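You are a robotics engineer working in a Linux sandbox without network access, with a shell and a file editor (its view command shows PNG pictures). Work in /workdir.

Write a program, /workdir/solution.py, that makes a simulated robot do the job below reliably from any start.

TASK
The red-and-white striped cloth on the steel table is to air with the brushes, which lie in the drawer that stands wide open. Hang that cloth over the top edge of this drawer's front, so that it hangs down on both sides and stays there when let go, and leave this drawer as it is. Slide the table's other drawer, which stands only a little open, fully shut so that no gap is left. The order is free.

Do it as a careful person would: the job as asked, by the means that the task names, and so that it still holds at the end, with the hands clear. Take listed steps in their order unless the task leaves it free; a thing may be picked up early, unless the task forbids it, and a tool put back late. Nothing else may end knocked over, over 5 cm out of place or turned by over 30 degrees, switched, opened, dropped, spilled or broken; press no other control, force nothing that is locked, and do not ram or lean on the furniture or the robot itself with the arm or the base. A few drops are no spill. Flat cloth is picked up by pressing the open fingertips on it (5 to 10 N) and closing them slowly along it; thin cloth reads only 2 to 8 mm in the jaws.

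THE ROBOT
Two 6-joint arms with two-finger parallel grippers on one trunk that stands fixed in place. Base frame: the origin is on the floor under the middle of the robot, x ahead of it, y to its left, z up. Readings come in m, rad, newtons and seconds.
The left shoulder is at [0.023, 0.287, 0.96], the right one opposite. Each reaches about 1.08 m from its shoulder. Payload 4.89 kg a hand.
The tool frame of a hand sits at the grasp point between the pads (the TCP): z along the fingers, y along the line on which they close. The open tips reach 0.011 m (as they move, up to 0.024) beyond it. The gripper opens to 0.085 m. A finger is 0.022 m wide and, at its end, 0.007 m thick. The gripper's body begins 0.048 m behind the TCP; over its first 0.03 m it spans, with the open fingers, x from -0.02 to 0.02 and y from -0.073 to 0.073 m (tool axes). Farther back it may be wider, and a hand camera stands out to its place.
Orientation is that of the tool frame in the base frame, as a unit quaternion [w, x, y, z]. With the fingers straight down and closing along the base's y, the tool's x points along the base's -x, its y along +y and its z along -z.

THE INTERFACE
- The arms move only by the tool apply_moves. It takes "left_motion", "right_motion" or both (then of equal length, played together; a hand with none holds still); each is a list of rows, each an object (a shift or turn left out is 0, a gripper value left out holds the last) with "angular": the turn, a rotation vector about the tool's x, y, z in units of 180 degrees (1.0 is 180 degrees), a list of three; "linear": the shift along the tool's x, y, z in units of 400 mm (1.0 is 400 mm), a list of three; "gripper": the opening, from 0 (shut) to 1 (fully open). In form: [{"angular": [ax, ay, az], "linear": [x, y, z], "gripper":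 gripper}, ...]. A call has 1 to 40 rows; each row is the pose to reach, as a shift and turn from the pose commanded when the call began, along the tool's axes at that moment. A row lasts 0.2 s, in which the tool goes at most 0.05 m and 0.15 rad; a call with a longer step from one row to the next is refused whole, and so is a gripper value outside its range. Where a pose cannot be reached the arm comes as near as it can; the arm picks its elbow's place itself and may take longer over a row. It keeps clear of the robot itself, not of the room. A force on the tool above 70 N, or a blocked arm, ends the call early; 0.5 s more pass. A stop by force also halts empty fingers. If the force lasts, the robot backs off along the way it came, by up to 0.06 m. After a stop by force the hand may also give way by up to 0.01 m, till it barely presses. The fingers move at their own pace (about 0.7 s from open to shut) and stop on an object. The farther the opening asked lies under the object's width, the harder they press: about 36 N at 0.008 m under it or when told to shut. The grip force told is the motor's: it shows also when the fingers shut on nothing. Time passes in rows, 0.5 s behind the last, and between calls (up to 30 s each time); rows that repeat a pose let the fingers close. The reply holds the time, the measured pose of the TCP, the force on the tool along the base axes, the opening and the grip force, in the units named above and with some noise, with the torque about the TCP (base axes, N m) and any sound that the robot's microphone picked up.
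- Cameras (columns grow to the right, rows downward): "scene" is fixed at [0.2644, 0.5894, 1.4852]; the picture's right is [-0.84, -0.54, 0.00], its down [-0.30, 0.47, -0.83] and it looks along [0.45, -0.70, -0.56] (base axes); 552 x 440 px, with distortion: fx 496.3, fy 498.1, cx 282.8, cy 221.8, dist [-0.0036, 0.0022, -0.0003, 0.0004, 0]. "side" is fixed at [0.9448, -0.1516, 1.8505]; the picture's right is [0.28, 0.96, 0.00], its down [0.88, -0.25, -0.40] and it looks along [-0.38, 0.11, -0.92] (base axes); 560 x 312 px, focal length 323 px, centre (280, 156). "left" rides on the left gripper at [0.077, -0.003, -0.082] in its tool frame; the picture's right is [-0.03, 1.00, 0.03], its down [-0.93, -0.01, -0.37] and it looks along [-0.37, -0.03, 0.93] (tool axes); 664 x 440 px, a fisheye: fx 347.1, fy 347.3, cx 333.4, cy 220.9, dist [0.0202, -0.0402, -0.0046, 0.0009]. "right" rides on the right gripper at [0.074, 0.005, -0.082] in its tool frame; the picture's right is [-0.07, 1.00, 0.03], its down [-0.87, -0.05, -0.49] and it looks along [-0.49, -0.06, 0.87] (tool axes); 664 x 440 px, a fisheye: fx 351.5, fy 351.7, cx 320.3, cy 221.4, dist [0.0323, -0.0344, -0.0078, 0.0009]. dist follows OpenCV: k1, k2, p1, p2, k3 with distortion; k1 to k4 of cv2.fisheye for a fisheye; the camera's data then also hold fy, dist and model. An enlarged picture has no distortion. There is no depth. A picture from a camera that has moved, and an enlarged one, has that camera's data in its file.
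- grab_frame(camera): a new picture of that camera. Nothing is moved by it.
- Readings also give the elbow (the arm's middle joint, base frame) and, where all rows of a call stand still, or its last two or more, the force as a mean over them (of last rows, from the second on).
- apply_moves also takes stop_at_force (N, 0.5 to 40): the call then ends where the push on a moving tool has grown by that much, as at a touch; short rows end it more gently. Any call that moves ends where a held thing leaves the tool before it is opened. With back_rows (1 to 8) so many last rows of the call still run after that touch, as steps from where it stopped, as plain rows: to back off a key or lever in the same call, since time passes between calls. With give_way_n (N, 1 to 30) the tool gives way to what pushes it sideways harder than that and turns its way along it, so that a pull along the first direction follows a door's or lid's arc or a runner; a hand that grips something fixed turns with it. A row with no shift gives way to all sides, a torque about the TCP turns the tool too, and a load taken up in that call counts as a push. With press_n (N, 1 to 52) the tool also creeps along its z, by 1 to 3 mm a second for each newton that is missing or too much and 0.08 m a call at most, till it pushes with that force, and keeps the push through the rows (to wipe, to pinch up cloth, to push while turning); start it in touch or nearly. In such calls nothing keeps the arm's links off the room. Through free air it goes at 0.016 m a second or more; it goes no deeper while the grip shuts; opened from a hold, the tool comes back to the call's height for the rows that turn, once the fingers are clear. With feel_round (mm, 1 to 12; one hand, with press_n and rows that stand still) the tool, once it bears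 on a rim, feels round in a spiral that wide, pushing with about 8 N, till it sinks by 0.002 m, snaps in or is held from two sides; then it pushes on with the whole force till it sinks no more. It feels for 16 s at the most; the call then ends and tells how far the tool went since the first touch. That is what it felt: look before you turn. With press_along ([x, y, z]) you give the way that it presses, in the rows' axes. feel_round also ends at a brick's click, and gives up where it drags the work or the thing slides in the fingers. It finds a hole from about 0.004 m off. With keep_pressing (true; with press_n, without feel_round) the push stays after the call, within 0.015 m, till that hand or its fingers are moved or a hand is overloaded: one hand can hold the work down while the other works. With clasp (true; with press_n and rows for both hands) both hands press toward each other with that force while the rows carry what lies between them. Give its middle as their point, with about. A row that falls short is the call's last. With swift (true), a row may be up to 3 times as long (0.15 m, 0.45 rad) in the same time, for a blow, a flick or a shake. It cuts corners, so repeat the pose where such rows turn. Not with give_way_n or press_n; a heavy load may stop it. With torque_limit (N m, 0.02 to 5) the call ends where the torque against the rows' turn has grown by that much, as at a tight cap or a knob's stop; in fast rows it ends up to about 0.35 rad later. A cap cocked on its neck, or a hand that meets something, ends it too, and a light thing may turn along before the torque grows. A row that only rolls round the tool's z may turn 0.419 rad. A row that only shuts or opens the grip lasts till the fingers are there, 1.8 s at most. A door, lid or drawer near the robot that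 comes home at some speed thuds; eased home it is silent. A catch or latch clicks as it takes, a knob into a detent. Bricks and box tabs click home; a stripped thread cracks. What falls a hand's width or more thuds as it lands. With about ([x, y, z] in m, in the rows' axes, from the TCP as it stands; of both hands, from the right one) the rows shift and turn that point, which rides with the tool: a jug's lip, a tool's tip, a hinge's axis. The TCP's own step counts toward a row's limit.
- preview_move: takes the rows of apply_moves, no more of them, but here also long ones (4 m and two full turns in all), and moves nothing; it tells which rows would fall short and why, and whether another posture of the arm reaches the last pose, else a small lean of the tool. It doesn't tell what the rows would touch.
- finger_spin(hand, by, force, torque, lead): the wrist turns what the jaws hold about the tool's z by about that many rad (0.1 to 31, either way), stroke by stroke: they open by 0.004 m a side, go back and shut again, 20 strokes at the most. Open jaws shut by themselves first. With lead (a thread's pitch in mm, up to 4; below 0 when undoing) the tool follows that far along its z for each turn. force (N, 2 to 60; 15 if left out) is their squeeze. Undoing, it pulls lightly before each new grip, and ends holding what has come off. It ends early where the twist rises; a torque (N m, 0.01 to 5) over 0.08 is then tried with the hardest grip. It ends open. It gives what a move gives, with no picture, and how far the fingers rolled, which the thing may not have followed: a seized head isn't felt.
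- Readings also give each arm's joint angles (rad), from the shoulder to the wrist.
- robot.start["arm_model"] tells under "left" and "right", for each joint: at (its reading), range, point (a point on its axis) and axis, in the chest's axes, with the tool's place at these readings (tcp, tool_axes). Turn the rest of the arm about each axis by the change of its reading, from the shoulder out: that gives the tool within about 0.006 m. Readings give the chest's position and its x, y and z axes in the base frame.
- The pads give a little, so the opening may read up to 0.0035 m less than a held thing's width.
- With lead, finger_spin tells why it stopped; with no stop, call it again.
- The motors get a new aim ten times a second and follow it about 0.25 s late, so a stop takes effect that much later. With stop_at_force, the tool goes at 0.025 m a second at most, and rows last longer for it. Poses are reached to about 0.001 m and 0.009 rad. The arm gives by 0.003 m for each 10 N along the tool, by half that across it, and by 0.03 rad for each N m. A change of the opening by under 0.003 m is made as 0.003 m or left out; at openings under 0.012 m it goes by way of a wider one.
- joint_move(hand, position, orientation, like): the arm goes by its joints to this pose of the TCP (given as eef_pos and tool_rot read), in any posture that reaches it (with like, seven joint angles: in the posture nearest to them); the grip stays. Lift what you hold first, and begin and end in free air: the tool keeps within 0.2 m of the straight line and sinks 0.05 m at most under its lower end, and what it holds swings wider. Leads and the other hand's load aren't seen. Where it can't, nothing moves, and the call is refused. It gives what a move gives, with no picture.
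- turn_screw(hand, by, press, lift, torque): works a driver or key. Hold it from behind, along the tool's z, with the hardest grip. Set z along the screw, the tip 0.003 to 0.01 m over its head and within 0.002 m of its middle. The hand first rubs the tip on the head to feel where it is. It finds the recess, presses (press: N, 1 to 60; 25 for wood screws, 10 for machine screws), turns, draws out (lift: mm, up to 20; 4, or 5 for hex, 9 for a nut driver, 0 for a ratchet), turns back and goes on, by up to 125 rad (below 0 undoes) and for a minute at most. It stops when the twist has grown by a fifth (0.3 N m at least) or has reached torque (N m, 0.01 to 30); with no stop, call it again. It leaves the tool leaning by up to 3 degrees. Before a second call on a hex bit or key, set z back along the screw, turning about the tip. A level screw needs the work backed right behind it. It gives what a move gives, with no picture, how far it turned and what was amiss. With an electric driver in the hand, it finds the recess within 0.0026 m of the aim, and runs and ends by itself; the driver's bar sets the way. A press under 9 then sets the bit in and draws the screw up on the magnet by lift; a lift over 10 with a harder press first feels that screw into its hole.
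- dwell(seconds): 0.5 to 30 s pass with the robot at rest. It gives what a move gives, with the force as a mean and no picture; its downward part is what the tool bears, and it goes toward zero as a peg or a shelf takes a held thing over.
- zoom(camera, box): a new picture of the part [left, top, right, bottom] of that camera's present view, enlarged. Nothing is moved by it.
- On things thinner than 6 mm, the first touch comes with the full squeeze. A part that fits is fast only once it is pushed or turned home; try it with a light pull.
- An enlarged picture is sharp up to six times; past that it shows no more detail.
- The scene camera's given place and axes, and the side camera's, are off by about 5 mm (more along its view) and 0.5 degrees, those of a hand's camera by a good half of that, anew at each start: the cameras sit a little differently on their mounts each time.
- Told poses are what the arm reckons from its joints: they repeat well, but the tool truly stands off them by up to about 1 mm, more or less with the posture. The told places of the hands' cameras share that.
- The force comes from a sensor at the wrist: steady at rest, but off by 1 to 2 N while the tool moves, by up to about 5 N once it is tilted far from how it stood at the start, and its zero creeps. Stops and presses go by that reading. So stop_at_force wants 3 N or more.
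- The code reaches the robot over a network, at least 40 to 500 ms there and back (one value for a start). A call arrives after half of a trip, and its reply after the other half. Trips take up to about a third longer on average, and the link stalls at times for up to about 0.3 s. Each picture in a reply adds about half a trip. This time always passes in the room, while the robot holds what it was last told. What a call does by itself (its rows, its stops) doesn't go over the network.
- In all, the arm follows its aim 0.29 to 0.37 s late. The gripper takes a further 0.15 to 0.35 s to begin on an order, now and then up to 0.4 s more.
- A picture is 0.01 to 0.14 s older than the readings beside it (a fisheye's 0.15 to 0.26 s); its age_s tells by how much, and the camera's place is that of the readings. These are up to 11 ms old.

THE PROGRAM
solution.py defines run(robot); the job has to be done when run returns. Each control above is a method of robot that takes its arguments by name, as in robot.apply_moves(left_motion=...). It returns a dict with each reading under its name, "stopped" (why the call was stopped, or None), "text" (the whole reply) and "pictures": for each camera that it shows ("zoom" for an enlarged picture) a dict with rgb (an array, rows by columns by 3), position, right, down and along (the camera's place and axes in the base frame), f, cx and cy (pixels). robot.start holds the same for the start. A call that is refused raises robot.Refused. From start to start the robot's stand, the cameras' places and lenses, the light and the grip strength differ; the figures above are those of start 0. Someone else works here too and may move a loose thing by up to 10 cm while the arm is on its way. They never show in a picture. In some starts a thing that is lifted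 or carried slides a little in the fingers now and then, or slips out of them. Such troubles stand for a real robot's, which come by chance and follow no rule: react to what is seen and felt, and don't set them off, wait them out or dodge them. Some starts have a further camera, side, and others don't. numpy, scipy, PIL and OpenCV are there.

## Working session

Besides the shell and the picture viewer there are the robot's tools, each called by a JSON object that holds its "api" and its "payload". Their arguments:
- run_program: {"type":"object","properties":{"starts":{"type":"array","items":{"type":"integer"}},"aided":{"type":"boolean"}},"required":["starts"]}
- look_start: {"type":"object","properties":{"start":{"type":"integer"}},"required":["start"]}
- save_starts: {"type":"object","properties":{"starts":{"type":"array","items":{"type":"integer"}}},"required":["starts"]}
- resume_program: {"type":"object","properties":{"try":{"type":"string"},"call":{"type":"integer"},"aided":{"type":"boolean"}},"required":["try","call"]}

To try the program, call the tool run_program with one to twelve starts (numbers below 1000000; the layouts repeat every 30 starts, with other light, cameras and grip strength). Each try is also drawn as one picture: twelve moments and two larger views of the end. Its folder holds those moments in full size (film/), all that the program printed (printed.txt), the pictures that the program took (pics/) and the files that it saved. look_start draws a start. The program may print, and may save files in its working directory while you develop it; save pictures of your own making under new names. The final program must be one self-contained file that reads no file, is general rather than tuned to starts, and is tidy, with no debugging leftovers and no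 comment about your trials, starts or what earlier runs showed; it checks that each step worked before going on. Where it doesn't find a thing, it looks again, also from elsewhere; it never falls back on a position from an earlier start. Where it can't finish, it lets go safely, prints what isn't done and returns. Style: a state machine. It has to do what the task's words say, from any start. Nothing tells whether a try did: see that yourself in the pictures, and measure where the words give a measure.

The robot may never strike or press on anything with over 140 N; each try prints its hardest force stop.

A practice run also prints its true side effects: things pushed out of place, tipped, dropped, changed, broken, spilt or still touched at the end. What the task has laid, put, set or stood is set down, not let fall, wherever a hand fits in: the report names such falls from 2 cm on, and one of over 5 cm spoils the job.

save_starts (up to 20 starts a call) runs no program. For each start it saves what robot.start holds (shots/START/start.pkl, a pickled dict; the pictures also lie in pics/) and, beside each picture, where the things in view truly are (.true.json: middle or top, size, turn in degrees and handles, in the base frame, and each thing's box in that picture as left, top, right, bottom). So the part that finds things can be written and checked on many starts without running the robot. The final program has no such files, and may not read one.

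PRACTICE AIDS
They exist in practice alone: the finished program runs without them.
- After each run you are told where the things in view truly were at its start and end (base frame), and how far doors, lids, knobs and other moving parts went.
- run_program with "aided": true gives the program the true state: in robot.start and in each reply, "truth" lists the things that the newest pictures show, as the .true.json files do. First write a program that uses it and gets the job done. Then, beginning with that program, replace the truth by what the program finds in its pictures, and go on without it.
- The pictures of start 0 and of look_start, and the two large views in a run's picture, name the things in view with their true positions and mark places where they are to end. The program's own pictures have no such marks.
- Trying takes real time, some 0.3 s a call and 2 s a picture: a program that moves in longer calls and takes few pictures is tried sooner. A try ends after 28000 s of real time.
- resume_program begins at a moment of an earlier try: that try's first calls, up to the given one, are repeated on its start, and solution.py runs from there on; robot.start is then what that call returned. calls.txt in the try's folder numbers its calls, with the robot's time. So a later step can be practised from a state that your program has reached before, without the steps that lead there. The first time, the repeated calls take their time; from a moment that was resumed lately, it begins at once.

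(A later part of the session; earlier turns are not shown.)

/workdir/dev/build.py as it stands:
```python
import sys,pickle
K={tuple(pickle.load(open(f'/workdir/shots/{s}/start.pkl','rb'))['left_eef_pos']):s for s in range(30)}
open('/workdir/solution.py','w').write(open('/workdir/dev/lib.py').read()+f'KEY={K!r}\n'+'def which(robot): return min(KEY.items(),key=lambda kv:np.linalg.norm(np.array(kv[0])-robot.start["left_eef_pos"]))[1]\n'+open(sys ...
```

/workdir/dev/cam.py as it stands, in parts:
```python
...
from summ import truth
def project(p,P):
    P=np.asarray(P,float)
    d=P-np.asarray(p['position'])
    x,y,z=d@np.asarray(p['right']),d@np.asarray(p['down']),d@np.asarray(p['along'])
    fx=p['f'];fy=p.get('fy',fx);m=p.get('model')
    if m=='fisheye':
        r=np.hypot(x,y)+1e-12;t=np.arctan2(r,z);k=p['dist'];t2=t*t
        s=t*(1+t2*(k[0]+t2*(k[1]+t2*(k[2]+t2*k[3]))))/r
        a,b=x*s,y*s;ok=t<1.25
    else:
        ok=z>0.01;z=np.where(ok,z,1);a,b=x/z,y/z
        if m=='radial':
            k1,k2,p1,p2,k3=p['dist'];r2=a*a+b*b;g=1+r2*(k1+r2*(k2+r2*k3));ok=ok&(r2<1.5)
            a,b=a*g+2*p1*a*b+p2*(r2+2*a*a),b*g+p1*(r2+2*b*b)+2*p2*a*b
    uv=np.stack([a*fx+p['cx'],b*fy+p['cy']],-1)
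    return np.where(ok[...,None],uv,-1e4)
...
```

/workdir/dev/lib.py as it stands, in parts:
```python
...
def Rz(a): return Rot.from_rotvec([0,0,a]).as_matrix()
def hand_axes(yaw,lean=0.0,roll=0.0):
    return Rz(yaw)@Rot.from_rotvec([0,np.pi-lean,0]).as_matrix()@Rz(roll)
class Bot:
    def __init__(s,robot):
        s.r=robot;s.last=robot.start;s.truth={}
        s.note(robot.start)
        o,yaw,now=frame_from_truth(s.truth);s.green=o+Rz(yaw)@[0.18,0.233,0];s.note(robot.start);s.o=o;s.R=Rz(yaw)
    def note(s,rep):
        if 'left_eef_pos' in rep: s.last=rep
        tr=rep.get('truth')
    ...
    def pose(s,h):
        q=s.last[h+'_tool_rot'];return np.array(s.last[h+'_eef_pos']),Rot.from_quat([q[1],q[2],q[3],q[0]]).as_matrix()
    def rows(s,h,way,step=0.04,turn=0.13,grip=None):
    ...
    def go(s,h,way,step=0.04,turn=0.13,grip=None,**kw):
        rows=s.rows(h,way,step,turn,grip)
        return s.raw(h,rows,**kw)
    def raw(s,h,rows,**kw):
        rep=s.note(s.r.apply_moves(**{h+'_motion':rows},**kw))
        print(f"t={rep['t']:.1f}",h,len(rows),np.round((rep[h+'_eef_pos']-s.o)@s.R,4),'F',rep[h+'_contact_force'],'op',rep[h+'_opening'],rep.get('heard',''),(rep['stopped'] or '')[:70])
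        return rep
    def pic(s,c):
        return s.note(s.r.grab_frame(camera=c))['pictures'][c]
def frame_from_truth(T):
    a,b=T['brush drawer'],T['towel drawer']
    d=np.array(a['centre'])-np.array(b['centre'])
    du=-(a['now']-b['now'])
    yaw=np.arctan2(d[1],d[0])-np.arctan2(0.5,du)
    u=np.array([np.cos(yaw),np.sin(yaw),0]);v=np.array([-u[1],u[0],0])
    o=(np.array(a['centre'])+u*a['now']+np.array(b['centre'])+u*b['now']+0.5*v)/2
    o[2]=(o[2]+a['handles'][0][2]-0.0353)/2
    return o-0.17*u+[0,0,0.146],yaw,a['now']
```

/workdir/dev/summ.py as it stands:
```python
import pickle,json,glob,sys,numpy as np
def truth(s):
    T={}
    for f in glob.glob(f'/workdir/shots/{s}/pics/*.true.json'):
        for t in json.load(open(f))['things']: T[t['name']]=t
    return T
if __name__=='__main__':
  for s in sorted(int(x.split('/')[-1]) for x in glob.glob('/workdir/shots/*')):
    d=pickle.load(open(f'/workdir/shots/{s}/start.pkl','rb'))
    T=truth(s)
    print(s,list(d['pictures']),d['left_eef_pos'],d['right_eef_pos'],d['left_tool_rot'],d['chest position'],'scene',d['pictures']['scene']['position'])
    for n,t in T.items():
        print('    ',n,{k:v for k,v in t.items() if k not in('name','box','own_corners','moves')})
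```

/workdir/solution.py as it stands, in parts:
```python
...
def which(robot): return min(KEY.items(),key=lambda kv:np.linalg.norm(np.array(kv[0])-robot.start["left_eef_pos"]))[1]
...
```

View /workdir/pics/m.png

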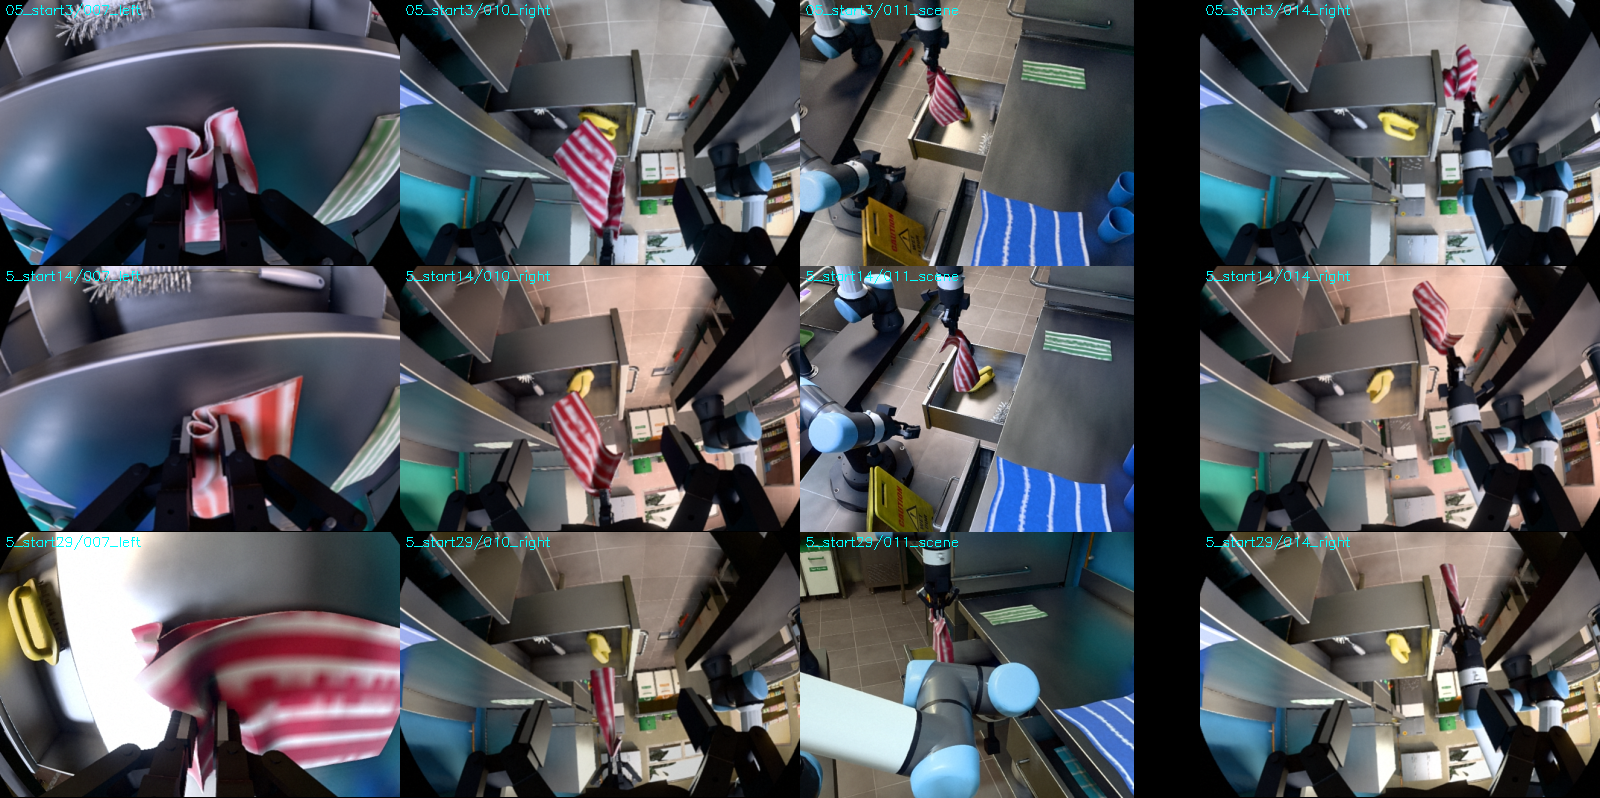

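```bash
cd /workdir && python3 - <<'E'
s=open('dev/lib.py').read()
c=open('dev/cam.py').read()
s+=c[c.index('def project'):c.index('def frame_from_truth')]
s+='''
def plane(p,o,a,b,na,nb):
    A,B=np.meshgrid(np.arange(na),np.arange(nb));uv=project(p,o+A[...,None]*a+B[...,None]*b).astype(np.float32)
    return cv2.remap(p['rgb'],uv[...,0],uv[...,1],cv2.INTER_LINEAR)
'''
s=s.replace("        return s.raw(h,rows,**kw)","        assert len(rows)<=40,len(rows)\n        return s.raw(h,rows,**kw)")
open('dev/lib.py','w').write(s)
E
cat > dev/e3.py <<'E'
# along, opening, direction(+1: hand ends inside), end lean
VAR={3:(0.02,0.07,1,0.0),14:(0.02,0.07,1,0.7),23:(0.02,0.07,-1,0.0),8:(0.12,0.07,0,0)}
def run(robot):
    b=Bot(robot);al,op,dr,el=VAR[which(robot)];roll=np.pi/2
    o,yaw,now=frame_from_truth(b.truth);R=Rz(yaw);W=lambda *p:o+R@np.array(p)
    c=b.truth['glass cloth'];C=np.array(c['corners']);cen=np.array(c['centre'])
    near=C[np.argsort(C@R[:,0])[:2]].mean(0);ax=(cen-near);ax[2]=0;ax/=np.linalg.norm(ax);sd=np.array([-ax[1],ax[0],0])
    cy=np.arctan2(ax[1],ax[0]);ue=0.029-now;ze=-0.056;v=-0.085
    ims=[]
    def rep(tag):
        ims.append(plane(b.pic('right'),W(ue-0.17,v,ze+0.27),R[:,0]*0.0016,np.array([0,0,-0.0016]),220,270))
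        c=b.truth['glass cloth'];f=lambda P:np.round((np.array(P)-W(ue,0,ze))@R,3).tolist()
        print(tag,'cen',f(c['centre']),'own',f(c['own_corners']),c['lies_open'],'top',round(c['top_z']-o[2]-ze,3))
        cv2.imwrite('strip.png',np.hstack(ims)[...,::-1])
    b.go('right',[(W(ue,-0.36,0.03),hand_axes(yaw+1.57,0.85))],grip=1)
    g=near+ax*al;g[2]=o[2]
    Q=hand_axes(cy,0,roll)
    b.go('left',[(g+[0,0,0.12],Q),(g+[0,0,0.035],Q)],grip=op/0.085)
    b.go('left',[(g+[0,0,0.0],Q)],step=0.003,stop_at_force=4)
    r=b.raw('left',[{}]*3+[{'gripper':float(x)} for x in np.linspace(op/0.085,0,15)]+[{}]*3,press_n=7)
    b.pic('left')
    Q=hand_axes(yaw,0,roll)
    def tip(u,z,lean=0):
        Q=hand_axes(yaw,lean,roll);return (W(ue+u,v,ze+z)-Q[:,2]*0.024,Q)
    if dr:
        b.go('left',[(g+[0,0,0.12],None),(W(-0.03,v,0.22),Q),tip(-dr*0.06,0.26)],step=0.02)
        rep('hang')
        r0=0.11
        b.go('left',[tip(-dr*0.06,r0+0.01),tip(0,r0)],step=0.015);rep('top')
        for A in ([20,40,55],[70,85],[100,115]):
            b.go('left',[tip(dr*(r0-0.015*a/2)*np.sin(a),(r0-0.015*a/2)*np.cos(a),-dr*el*min(1,a/1.4)) for a in np.radians(A)],step=0.012);rep('arc')
    else:
        b.go('left',[(g+[0,0,0.16],None),(W(-0.03,v,0.18),Q),tip(0.04,0.2)],step=0.02)
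        rep('hang')
        b.go('left',[tip(0.04,0.11)],step=0.015);rep('top')
        b.go('left',[tip(-0.04,0.11)],step=0.015);rep('top')
        b.go('left',[tip(-0.03,0.06)],step=0.015);rep('top')
        b.go('left',[tip(0,0.015)],step=0.015);rep('top')
    b.raw('left',[{'gripper':0.35}]*3);rep('open')
    p,Q2=b.pose('left')
    b.go('left',[(p-Q2[:,2]*0.05,None),(p-Q2[:,2]*0.05+[0,0,0.12],Q),(W(ue+0.06,v,ze+0.2),hand_axes(yaw))],step=0.02)
    b.raw('left',[{'gripper':1}])
    b.pic('left');b.pic('scene');rep('end')
E
python3 dev/build.py dev/e3.py
```

```text
(no output)
```

{"api": "run_program", "payload": {"starts": [3,14,23,8], "aided": true}}

```text
start 3: the program ran to its end; ended at 57 s after 22 calls; force stops 0; side effects: none; picture: runs/006_start3/film.png
truly, at the start (base frame, m): towel drawer middle [0.778, -0.395, 0.749], slid to 0.1 (shut 0.0, open 0.336); glass cloth middle [0.923, 0.097, 0.898], its own corners [[0.802, 0.184, 0.897], [0.802, 0.178, 0.899], [1.058, 0.13, 0.899], [1.06, 0.133, 0.897]], 56% lying open; brush drawer middle [0.593, 0.123, 0.749], slid to 0.33 (shut 0.0, open 0.336); scrubbing brush middle [0.572, 0.198, 0.749], turned -53.0 degrees
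truly, at the end (base frame, m): towel drawer middle [0.778, -0.395, 0.749], slid to 0.1 (shut 0.0, open 0.336); glass cloth middle [0.459, 0.064, 0.783], its own corners [[0.52, 0.124, 0.709], [0.512, 0.126, 0.708], [0.424, 0.122, 0.787], [0.421, 0.125, 0.793]], 23% lying open; brush drawer middle [0.593, 0.123, 0.749], slid to 0.33 (shut 0.0, open 0.336); scrubbing brush middle [0.572, 0.198, 0.749], turned -53.0 degrees; bottle brush middle [0.716, 0.109, 0.74], turned -90.0 degrees
truly, parts that move: towel drawer slides from 0 (shut) to 336 (open) mm: 100 at the start, 100 to 100 on the way, 100 at the end; brush drawer slides from 0 (shut) to 336 (open) mm: 330 at the start, 330 to 330 on the way, 330 at the end
t=3.5 right 13 [-0.3013 -0.359   0.0299] F [0.0, 0.9, 0.4] op 0.0851  
t=7.9 left 17 [0.0599 0.0121 0.0349] F [-0.4, 0.0, 0.3] op 0.0704  
t=10.4 left 12 [0.0603 0.0121 0.0198] F [-0.8, 0.4, 1.6] op 0.0704  stopped in row 8 (left hand): the force on the tool changed by as much
t=22.2 left 21 [0.0605 0.0117 0.0275] F [-1.7, 0.1, 7.6] op 0.0053  
t=30.0 left 31 [-0.3606 -0.0864  0.2249] F [0.5, -0.1, -0.2] op 0.0048  
hang cen [-0.052, -0.076, 0.171] own [[-0.079, -0.044, 0.269], [-0.093, -0.055, 0.278], [-0.046, -0.003, 0.057], [-0.059, -0.005, 0.054]] 0.1 top 0.287
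t=34.5 left 15 [-0.3017 -0.0841  0.0777] F [-0.6, -0.2, 0.0] op 0.0048  
top cen [-0.021, -0.074, 0.028] own [[-0.021, -0.041, 0.123], [-0.034, -0.054, 0.133], [-0.06, -0.001, -0.079], [-0.061, -0.003, -0.083]] 0.15 top 0.141
t=38.3 left 11 [-0.2168 -0.0849  0.0272] F [-0.4, 0.1, 0.6] op 0.0048  
arc cen [0.019, -0.075, 0.011] own [[0.067, -0.04, 0.076], [0.056, -0.046, 0.083], [-0.06, -0.003, -0.065], [-0.062, -0.004, -0.067]] 0.32 top 0.094
t=41.1 left 6 [-0.2029 -0.0848 -0.023 ] F [-0.2, -0.9, 0.5] op 0.0048  
arc cen [0.028, -0.077, -0.007] own [[0.081, -0.04, 0.026], [0.07, -0.046, 0.033], [-0.055, -0.009, -0.056], [-0.057, -0.011, -0.057]] 0.35 top 0.044
t=43.9 left 6 [-0.2146 -0.085  -0.0726] F [-0.3, -0.4, 0.5] op 0.0048  
arc cen [0.032, -0.078, -0.027] own [[0.07, -0.04, -0.023], [0.059, -0.046, -0.016], [-0.03, -0.015, -0.055], [-0.032, -0.016, -0.052]] 0.29 top 0.014
t=46.5 left 3 [-0.2146 -0.0849 -0.0724] F [-0.4, -0.4, 0.6] op 0.0299  
open cen [0.013, -0.071, -0.056] own [[0.068, -0.006, -0.13], [0.06, -0.004, -0.131], [-0.027, -0.016, -0.052], [-0.03, -0.013, -0.045]] 0.23 top 0.014
t=52.5 left 22 [-0.2412 -0.0855  0.1443] F [-0.2, -0.4, 0.0] op 0.0299  
t=54.7 left 1 [-0.2412 -0.0852  0.1443] F [-0.2, -0.4, 0.0] op 0.0851  
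end cen [0.013, -0.071, -0.056] own [[0.068, -0.006, -0.13], [0.06, -0.004, -0.131], [-0.027, -0.016, -0.052], [-0.03, -0.013, -0.046]] 0.23 top 0.014

start 14: the program ran to its end; ended at 50 s after 22 calls; force stops 0; side effects: none; picture: runs/006_start14/film.png
truly, at the start (base frame, m): towel drawer middle [0.835, -0.321, 0.745], slid to 0.1 (shut 0.0, open 0.336); glass cloth middle [0.929, 0.183, 0.894], its own corners [[0.801, 0.257, 0.893], [0.801, 0.251, 0.895], [1.06, 0.23, 0.895], [1.062, 0.233, 0.893]], 56% lying open; brush drawer middle [0.598, 0.176, 0.745], slid to 0.33 (shut 0.0, open 0.336); tea towel middle [0.947, -0.341, 0.893], its own corners [[0.773, -0.188, 0.893], [0.794, -0.493, 0.893], [1.102, -0.483, 0.893], [1.081, -0.179, 0.893]], 100% lying open; scrubbing brush middle [0.58, 0.239, 0.745], turned -120.0 degrees; bottle brush middle [0.729, 0.182, 0.736], turned -95.0 degrees
truly, at the end (base frame, m): towel drawer middle [0.835, -0.321, 0.745], slid to 0.1 (shut 0.0, open 0.336); glass cloth middle [0.461, 0.101, 0.785], its own corners [[0.5, 0.16, 0.705], [0.495, 0.156, 0.704], [0.408, 0.167, 0.786], [0.409, 0.168, 0.789]], 19% lying open; brush drawer middle [0.598, 0.176, 0.745], slid to 0.33 (shut 0.0, open 0.336); scrubbing brush middle [0.58, 0.239, 0.745], turned -120.0 degrees; bottle brush middle [0.729, 0.182, 0.736], turned -95.0 degrees
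truly, parts that move: towel drawer slides from 0 (shut) to 336 (open) mm: 100 at the start, 100 to 100 on the way, 100 at the end; brush drawer slides from 0 (shut) to 336 (open) mm: 330 at the start, 330 to 330 on the way, 330 at the end
t=3.6 right 14 [-0.3011 -0.3597  0.0302] F [1.0, 0.5, 2.5] op 0.0851  
t=7.7 left 16 [0.0604 0.0113 0.0352] F [0.6, 0.1, -0.5] op 0.0704  
t=10.0 left 12 [0.0606 0.0112 0.0189] F [-0.5, 0.1, 1.0] op 0.0704  stopped in row 8 (left hand): the force on the tool changed by as much
t=18.9 left 21 [0.0607 0.0108 0.0267] F [-0.7, -0.2, 7.6] op 0.0044  
t=26.4 left 31 [-0.3609 -0.0857  0.2251] F [1.1, -0.2, 0.0] op 0.0044  
hang cen [-0.052, -0.074, 0.173] own [[-0.08, -0.042, 0.271], [-0.093, -0.054, 0.279], [-0.043, 0.001, 0.059], [-0.055, -0.001, 0.057]] 0.11 top 0.288
t=30.6 left 15 [-0.3009 -0.0852  0.0782] F [0.6, -1.0, -1.6] op 0.0044  
top cen [-0.02, -0.073, 0.029] own [[-0.019, -0.041, 0.125], [-0.034, -0.054, 0.133], [-0.057, 0.001, -0.077], [-0.06, -0.001, -0.08]] 0.15 top 0.142
t=34.1 left 11 [-0.206  -0.0856  0.0242] F [0.0, -0.1, 1.6] op 0.004  
arc cen [0.018, -0.073, 0.011] own [[0.076, -0.039, 0.082], [0.068, -0.05, 0.095], [-0.059, 0.002, -0.066], [-0.061, 0.001, -0.068]] 0.34 top 0.096
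t=36.5 left 6 [-0.1867 -0.0847 -0.0288] F [-1.3, 0.9, 2.3] op 0.004  
arc cen [0.025, -0.072, -0.008] own [[0.097, -0.038, 0.034], [0.091, -0.048, 0.047], [-0.058, 0.001, -0.063], [-0.06, -0.0, -0.063]] 0.37 top 0.047
t=39.0 left 6 [-0.1992 -0.0854 -0.0781] F [-0.8, 0.5, 2.2] op 0.004  
arc cen [0.025, -0.076, -0.026] own [[0.084, -0.039, -0.016], [0.078, -0.049, -0.003], [-0.052, -0.006, -0.052], [-0.053, -0.006, -0.05]] 0.33 top 0.015
t=41.2 left 3 [-0.1991 -0.0853 -0.078 ] F [-0.7, 0.4, 2.1] op 0.0299  
open cen [0.003, -0.073, -0.05] own [[0.043, -0.015, -0.13], [0.038, -0.018, -0.131], [-0.049, -0.006, -0.049], [-0.048, -0.005, -0.046]] 0.19 top 0.017
t=46.9 left 22 [-0.2403 -0.0852  0.1441] F [0.9, -0.4, -0.3] op 0.0299  
t=48.8 left 1 [-0.2403 -0.0852  0.1442] F [0.9, -0.3, -0.4] op 0.0851  
end cen [0.003, -0.073, -0.05] own [[0.043, -0.015, -0.13], [0.038, -0.018, -0.131], [-0.049, -0.006, -0.049], [-0.048, -0.005, -0.046]] 0.19 top 0.017

start 23: the program ran to its end; ended at 51 s after 22 calls; force stops 0; side effects: none; picture: runs/006_start23/film.png
truly, at the start (base frame, m): towel drawer middle [0.821, -0.329, 0.748], slid to 0.1 (shut 0.0, open 0.336); glass cloth middle [0.912, 0.175, 0.897], its own corners [[0.783, 0.249, 0.896], [0.783, 0.243, 0.898], [1.043, 0.223, 0.898], [1.044, 0.226, 0.896]], 56% lying open; brush drawer middle [0.581, 0.166, 0.748], slid to 0.33 (shut 0.0, open 0.336); scrubbing brush middle [0.554, 0.235, 0.748], turned -62.0 degrees; tea towel middle [0.933, -0.349, 0.896], its own corners [[0.758, -0.197, 0.896], [0.781, -0.501, 0.896], [1.088, -0.49, 0.896], [1.066, -0.186, 0.896]], 100% lying open; bottle brush middle [0.703, 0.167, 0.739], turned -83.0 degrees
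truly, at the end (base frame, m): towel drawer middle [0.821, -0.329, 0.748], slid to 0.1 (shut 0.0, open 0.336); glass cloth middle [0.423, 0.081, 0.789], its own corners [[0.365, 0.144, 0.71], [0.361, 0.143, 0.715], [0.464, 0.136, 0.765], [0.457, 0.139, 0.761]], 18% lying open; brush drawer middle [0.581, 0.166, 0.748], slid to 0.33 (shut 0.0, open 0.336); scrubbing brush middle [0.554, 0.235, 0.748], turned -62.0 degrees; bottle brush middle [0.703, 0.167, 0.739], turned -83.0 degrees
truly, parts that move: towel drawer slides from 0 (shut) to 336 (open) mm: 100 at the start, 100 to 100 on the way, 100 at the end; brush drawer slides from 0 (shut) to 336 (open) mm: 330 at the start, 330 to 330 on the way, 330 at the end
t=3.6 right 14 [-0.3009 -0.3599  0.0301] F [-0.4, -0.7, 0.6] op 0.0852  
t=7.8 left 16 [0.0603 0.0119 0.035 ] F [0.1, 0.1, 0.2] op 0.0705  
t=10.2 left 12 [0.0609 0.0118 0.0191] F [-1.2, -0.3, 1.5] op 0.0705  stopped in row 8 (left hand): the force on the tool changed by as much
t=20.4 left 21 [0.0604 0.0119 0.027 ] F [-0.7, 0.1, 7.5] op 0.0069  
t=26.7 left 25 [-0.2404 -0.0851  0.2254] F [0.1, 0.2, -0.3] op 0.0057  
hang cen [0.07, -0.079, 0.172] own [[0.04, -0.044, 0.269], [0.029, -0.052, 0.277], [0.083, -0.008, 0.056], [0.059, -0.01, 0.052]] 0.1 top 0.287
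t=31.1 left 15 [-0.3009 -0.085   0.0779] F [0.2, -0.1, -0.5] op 0.0057  
top cen [0.013, -0.078, 0.025] own [[-0.022, -0.045, 0.121], [-0.033, -0.052, 0.129], [0.018, -0.007, -0.091], [0.017, -0.008, -0.094]] 0.1 top 0.139
t=34.6 left 11 [-0.3856 -0.085   0.0277] F [0.0, 0.0, -0.4] op 0.0057  
arc cen [-0.024, -0.082, 0.005] own [[-0.107, -0.046, 0.068], [-0.115, -0.048, 0.074], [0.023, -0.019, -0.093], [0.016, -0.014, -0.093]] 0.26 top 0.088
t=37.2 left 6 [-0.3997 -0.0845 -0.0241] F [-0.1, -0.3, 0.0] op 0.0057  
arc cen [-0.028, -0.082, -0.013] own [[-0.119, -0.042, 0.022], [-0.13, -0.046, 0.027], [0.03, -0.018, -0.087], [0.021, -0.014, -0.089]] 0.3 top 0.04
t=39.8 left 6 [-0.3868 -0.0852 -0.0724] F [-0.1, 0.0, -0.3] op 0.0057  
arc cen [-0.025, -0.083, -0.027] own [[-0.107, -0.042, -0.026], [-0.119, -0.048, -0.022], [0.03, -0.02, -0.077], [0.016, -0.017, -0.08]] 0.28 top 0.015
t=42.1 left 3 [-0.3869 -0.0852 -0.0722] F [0.1, -0.3, 0.0] op 0.0297  
open cen [-0.018, -0.082, -0.049] own [[-0.066, -0.016, -0.128], [-0.071, -0.017, -0.124], [0.022, -0.028, -0.073], [0.018, -0.025, -0.077]] 0.18 top 0.012
t=47.9 left 22 [-0.2408 -0.0855  0.1442] F [-0.1, -0.3, -0.1] op 0.0297  
t=50.0 left 1 [-0.2408 -0.0854  0.1441] F [-0.2, -0.4, -0.2] op 0.0852  
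end cen [-0.019, -0.082, -0.049] own [[-0.075, -0.018, -0.128], [-0.079, -0.019, -0.123], [0.023, -0.028, -0.073], [0.017, -0.025, -0.077]] 0.18 top 0.012

start 8: the program ran to its end; ended at 44 s after 22 calls; force stops 0; side effects: none; picture: runs/006_start8/film.png
truly, at the start (base frame, m): towel drawer middle [0.838, -0.23, 0.761], slid to 0.1 (shut 0.0, open 0.336); glass cloth middle [0.884, 0.281, 0.909], its own corners [[0.749, 0.343, 0.908], [0.751, 0.337, 0.91], [1.011, 0.34, 0.91], [1.012, 0.343, 0.908]], 56% lying open; brush drawer middle [0.556, 0.243, 0.761], slid to 0.33 (shut 0.0, open 0.336); scrubbing brush middle [0.509, 0.296, 0.761], turned -67.0 degrees; bottle brush middle [0.675, 0.254, 0.751], turned -93.0 degrees
truly, at the end (base frame, m): towel drawer middle [0.838, -0.23, 0.761], slid to 0.1 (shut 0.0, open 0.336); glass cloth middle [0.434, 0.145, 0.807], its own corners [[0.389, 0.203, 0.78], [0.385, 0.197, 0.784], [0.449, 0.198, 0.719], [0.437, 0.214, 0.748]], 18% lying open; brush drawer middle [0.556, 0.243, 0.761], slid to 0.33 (shut 0.0, open 0.336); scrubbing brush middle [0.509, 0.296, 0.761], turned -67.0 degrees; bottle brush middle [0.675, 0.254, 0.751], turned -93.0 degrees
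truly, parts that move: towel drawer slides from 0 (shut) to 336 (open) mm: 100 at the start, 100 to 100 on the way, 100 at the end; brush drawer slides from 0 (shut) to 336 (open) mm: 330 at the start, 330 to 330 on the way, 330 at the end
t=3.8 right 15 [-0.3015 -0.3598  0.0302] F [-1.2, -3.4, 1.7] op 0.0853  
t=7.6 left 15 [0.1598 0.0041 0.0344] F [-0.1, 0.2, 0.4] op 0.0705  
t=10.0 left 12 [0.1595 0.0039 0.0194] F [-0.1, 0.8, 2.0] op 0.0705  stopped in row 8 (left hand): the force on the tool changed by as much
t=17.4 left 21 [0.1595 0.0039 0.0288] F [-0.8, 1.0, 7.7] op 0.0112  
t=24.5 left 30 [-0.2611 -0.0842  0.1645] F [0.3, 1.3, -0.5] op 0.0053  
hang cen [0.041, -0.083, 0.153] own [[0.031, -0.025, 0.101], [-0.001, -0.032, 0.118], [0.041, -0.0, 0.115], [0.047, -0.032, 0.066]] 0.12 top 0.236
t=26.8 left 6 [-0.2606 -0.085   0.0778] F [0.7, 0.2, 0.2] op 0.0053  
top cen [0.04, -0.084, 0.066] own [[0.031, -0.026, 0.014], [-0.001, -0.034, 0.031], [0.038, -0.003, 0.027], [0.044, -0.034, -0.022]] 0.11 top 0.148
t=29.1 left 6 [-0.3412 -0.0849  0.0784] F [0.9, 0.4, 0.8] op 0.0053  
top cen [-0.035, -0.083, 0.069] own [[-0.053, -0.026, 0.015], [-0.083, -0.034, 0.032], [-0.03, -0.003, 0.029], [0.005, -0.021, 0.006]] 0.18 top 0.15
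t=31.0 left 4 [-0.3308 -0.0847  0.0278] F [0.4, 1.0, 0.8] op 0.0053  
top cen [-0.017, -0.082, 0.022] own [[-0.023, -0.026, -0.036], [-0.07, -0.033, -0.019], [0.018, 0.001, -0.009], [0.018, -0.018, -0.042]] 0.2 top 0.098
t=32.9 left 4 [-0.3002 -0.0858 -0.0141] F [0.3, 0.1, 7.3] op 0.0053  
top cen [0.001, -0.083, -0.013] own [[-0.014, -0.026, -0.064], [-0.041, -0.026, -0.051], [0.015, -0.01, -0.063], [0.017, -0.026, -0.077]] 0.16 top 0.058
t=36.1 left 3 [-0.2998 -0.086  -0.0137] F [0.4, 0.6, 0.4] op 0.03  
open cen [0.001, -0.086, -0.031] own [[-0.017, -0.033, -0.085], [-0.024, -0.045, -0.079], [0.02, -0.043, -0.109], [0.021, -0.025, -0.081]] 0.16 top 0.025
t=41.6 left 22 [-0.2409 -0.0855  0.1402] F [-0.4, 0.6, 0.0] op 0.03  
t=43.5 left 1 [-0.2416 -0.0856  0.141 ] F [-0.2, 0.6, 0.7] op 0.0853  
end cen [0.009, -0.084, -0.044] own [[-0.029, -0.022, -0.071], [-0.034, -0.027, -0.067], [0.03, -0.033, -0.132], [0.02, -0.016, -0.103]] 0.18 top 0.012
```

```bash
cd /workdir; python3 -c "
import cv2,numpy as np
I=[cv2.imread(f'runs/006_start{s}/strip.png') for s in (3,14,23,8)]
cv2.imwrite('pics/m.png',np.vstack(I))"
```

```text
(no output)
```

View /workdir/pics/m.png

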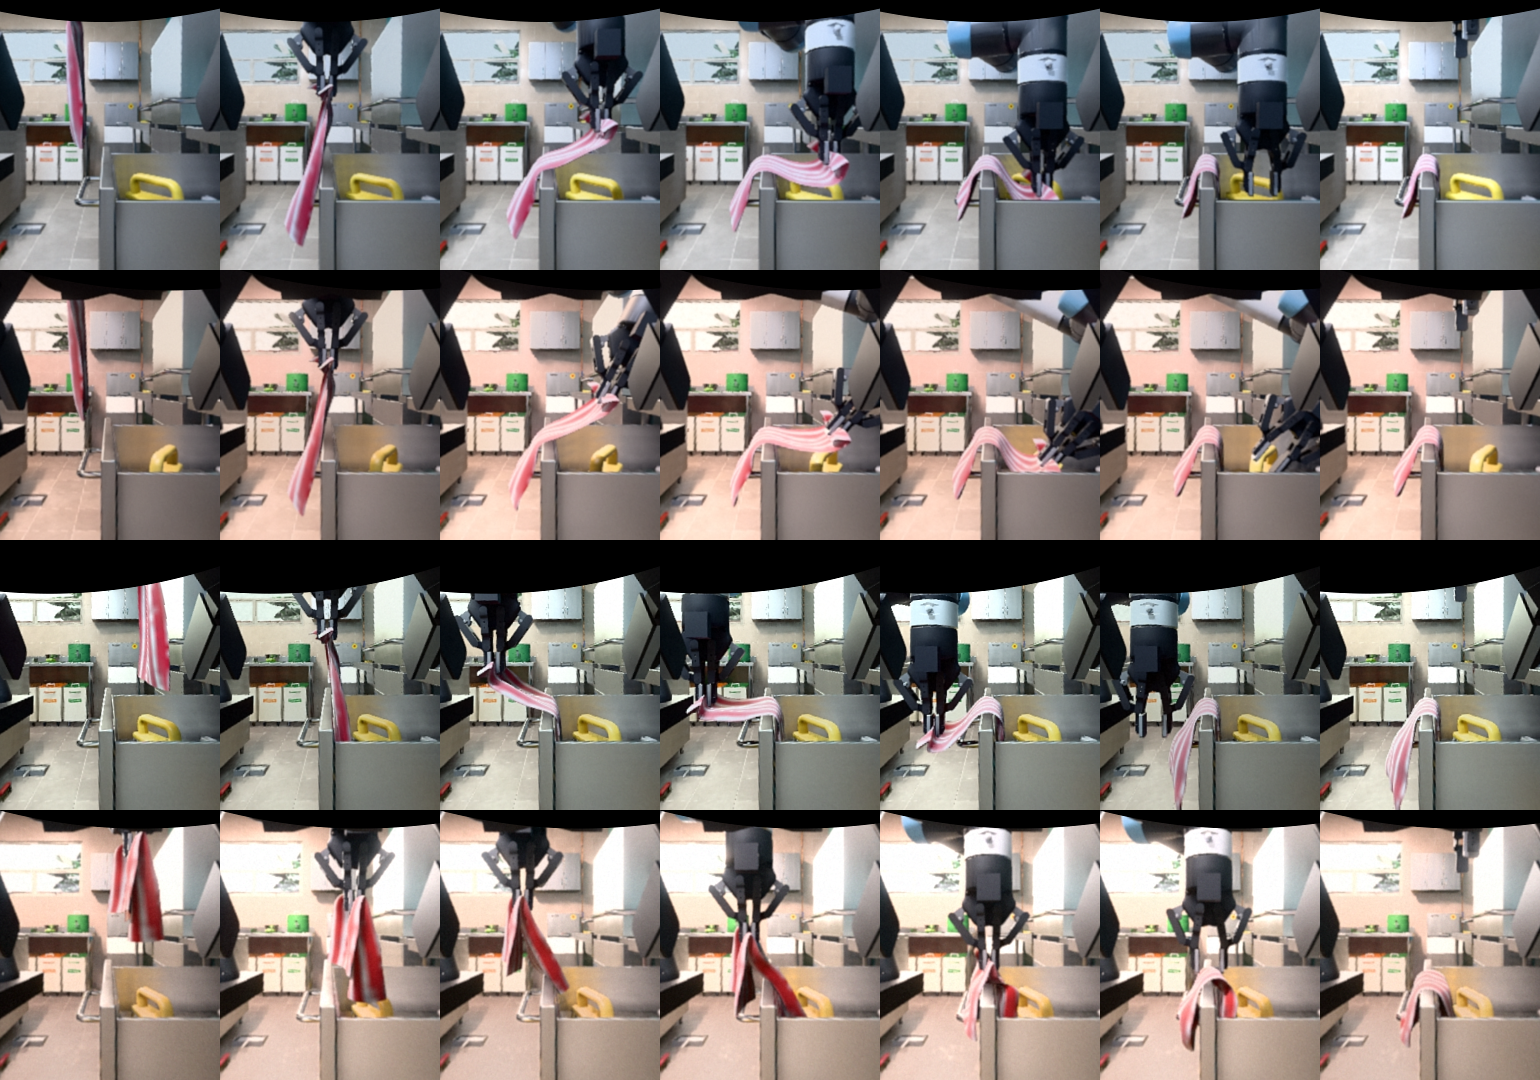

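```bash
cd /workdir && cat > dev/e4.py <<'E'
_log=open('log.txt','w')
def print(*a):
    _log.write(' '.join(map(str,a))+'\n');_log.flush()
def run(robot):
    b=Bot(robot);al,op,dr,roll=0.02,0.07,-1,np.pi/2
    o,yaw,now=frame_from_truth(b.truth);R=Rz(yaw);W=lambda *p:o+R@np.array(p)
    pickle.dump((o,yaw,now),open('frame.pkl','wb'))
    ue=0.029-now;ze=-0.056;v=-0.085
    ims=[]
    def rep(tag,pic=True):
        if pic:
            ims.append(plane(b.pic('right'),W(ue-0.17,v,ze+0.30),R[:,0]*0.0016,np.array([0,0,-0.0016]),220,290))
            cv2.imwrite('strip.png',np.hstack(ims)[...,::-1])
        c=b.truth['glass cloth'];f=lambda P:np.round((np.array(P)-(W(ue,0,ze) if pic else o))@R,3).tolist()
        print(tag,'cen',f(c['centre']),'own',f(c['own_corners']),c['lies_open'],'top',round(c['top_z']-o[2]-ze,3))
    def aim():
        c=b.truth['glass cloth'];C=np.array(c['corners']);cen=C.mean(0)
        near=C[np.argsort(C@R[:,0])[:2]].mean(0);ax=(cen-near);ax[2]=0;ax/=np.linalg.norm(ax)
        g=near+ax*al;g[2]=o[2]
        return g,hand_axes(np.arctan2(ax[1],ax[0]),0,roll)
    b.go('left',[(W(ue+0.07,0,0.17),hand_axes(yaw))]);b.pic('left')
    b.go('right',[(W(-0.17,-0.45,0.13),hand_axes(yaw,0.15))]);b.pic('right')
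    Q=hand_axes(yaw,0.9)
    b.go('right',[(W(-0.17,-0.37,-0.03),Q),(W(-0.12,-0.37,-0.115),Q)],grip=0.0)
    b.go('right',[(W(-0.03,-0.37,-0.115),Q)],step=0.005,stop_at_force=40)
    for u in (-0.022,-0.015,-0.01,-0.005,0,0.003,0.006,0.009):
        r=b.go('right',[(W(u,-0.37,-0.115),Q)]*3,step=0.001)
        print(r['right_mean force'],b.truth['towel drawer']['now'])
    b.go('right',[(W(-0.10,-0.37,-0.10),Q),(W(-0.17,-0.45,0.13),hand_axes(yaw,0.15))],grip=1);b.pic('right')
    b.go('right',[(W(ue,-0.42,0.06),hand_axes(yaw+1.57,1.0))],grip=1)
    g,Q=aim()
    b.go('left',[(g+R@[-0.06,0,0.16],hand_axes(yaw,0.1))]);b.pic('left');rep('look1',False)
    for i in range(3):
        g,Q=aim()
        print(robot.preview_move(left_motion=b.rows('left',[(g+[0,0,0.06],Q),(g+[0,0,0.02],Q)]))['text'])
        b.go('left',[(g+[0,0,0.06],Q)],grip=op/0.085);b.pic('left');rep('look2',False)
        if np.linalg.norm(aim()[0]-g)<0.005: break
    b.go('left',[(g+[0,0,0.03],Q)])
    b.go('left',[(g+[0,0,0.0],Q)],step=0.003,stop_at_force=4)
    r=b.raw('left',[{}]*3+[{'gripper':float(x)} for x in np.linspace(op/0.085,0,15)]+[{}]*3,press_n=7)
    b.pic('left');rep('pinched',False)
    Q=hand_axes(yaw,0,roll)
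    def tip(u,z,lean=0):
        Q=hand_axes(yaw,lean,roll);return (W(ue+u,v,ze+z)-Q[:,2]*0.024,Q)
    b.go('left',[(g+R@[-0.03,0,0.12],None),(W(-0.06,v,0.22),Q),tip(-dr*0.06,0.25)],step=0.02)
    b.pic('left');rep('hang')
    r0=0.088
    b.go('left',[tip(-dr*0.05,r0+0.03),tip(0,r0)]+[tip(dr*(r0-0.012*a/2)*np.sin(a),(r0-0.012*a/2)*np.cos(a)) for a in np.radians([20,40,55,70,85,100,115])],step=0.015);rep('arc')
    b.raw('left',[{'gripper':0.3}]*3)
    p,Q2=b.pose('left')
    b.go('left',[(p+R@[-0.01,0,0.05],None),(p+[0,0,0.17],Q),(W(ue+0.06,v,ze+0.2),hand_axes(yaw))],step=0.03)
    b.raw('left',[{'gripper':1}])
    b.pic('left');rep('end')
E
python3 - <<'E'
s=open('/workdir/dev/lib.py').read()
s=s.replace("""        s.note(robot.start)
        o,yaw""","""        s.note(robot.start)
        if 'brush drawer' not in s.truth:
            s.o=np.zeros(3);s.R=np.eye(3);p,R=s.pose('left');s.go('left',[(p+[0.05,0.1,-0.05],R)]);s.pic('left');s.pic('scene');s.pic('side')
        o,yaw""")
s=s.replace("s.note(robot.start);s.o=o","l=s.last;s.note(robot.start);s.last=l;s.o=o")
open('/workdir/dev/lib.py','w').write(s)
E
python3 dev/build.py dev/e4.py
```

```text
(no output)
```

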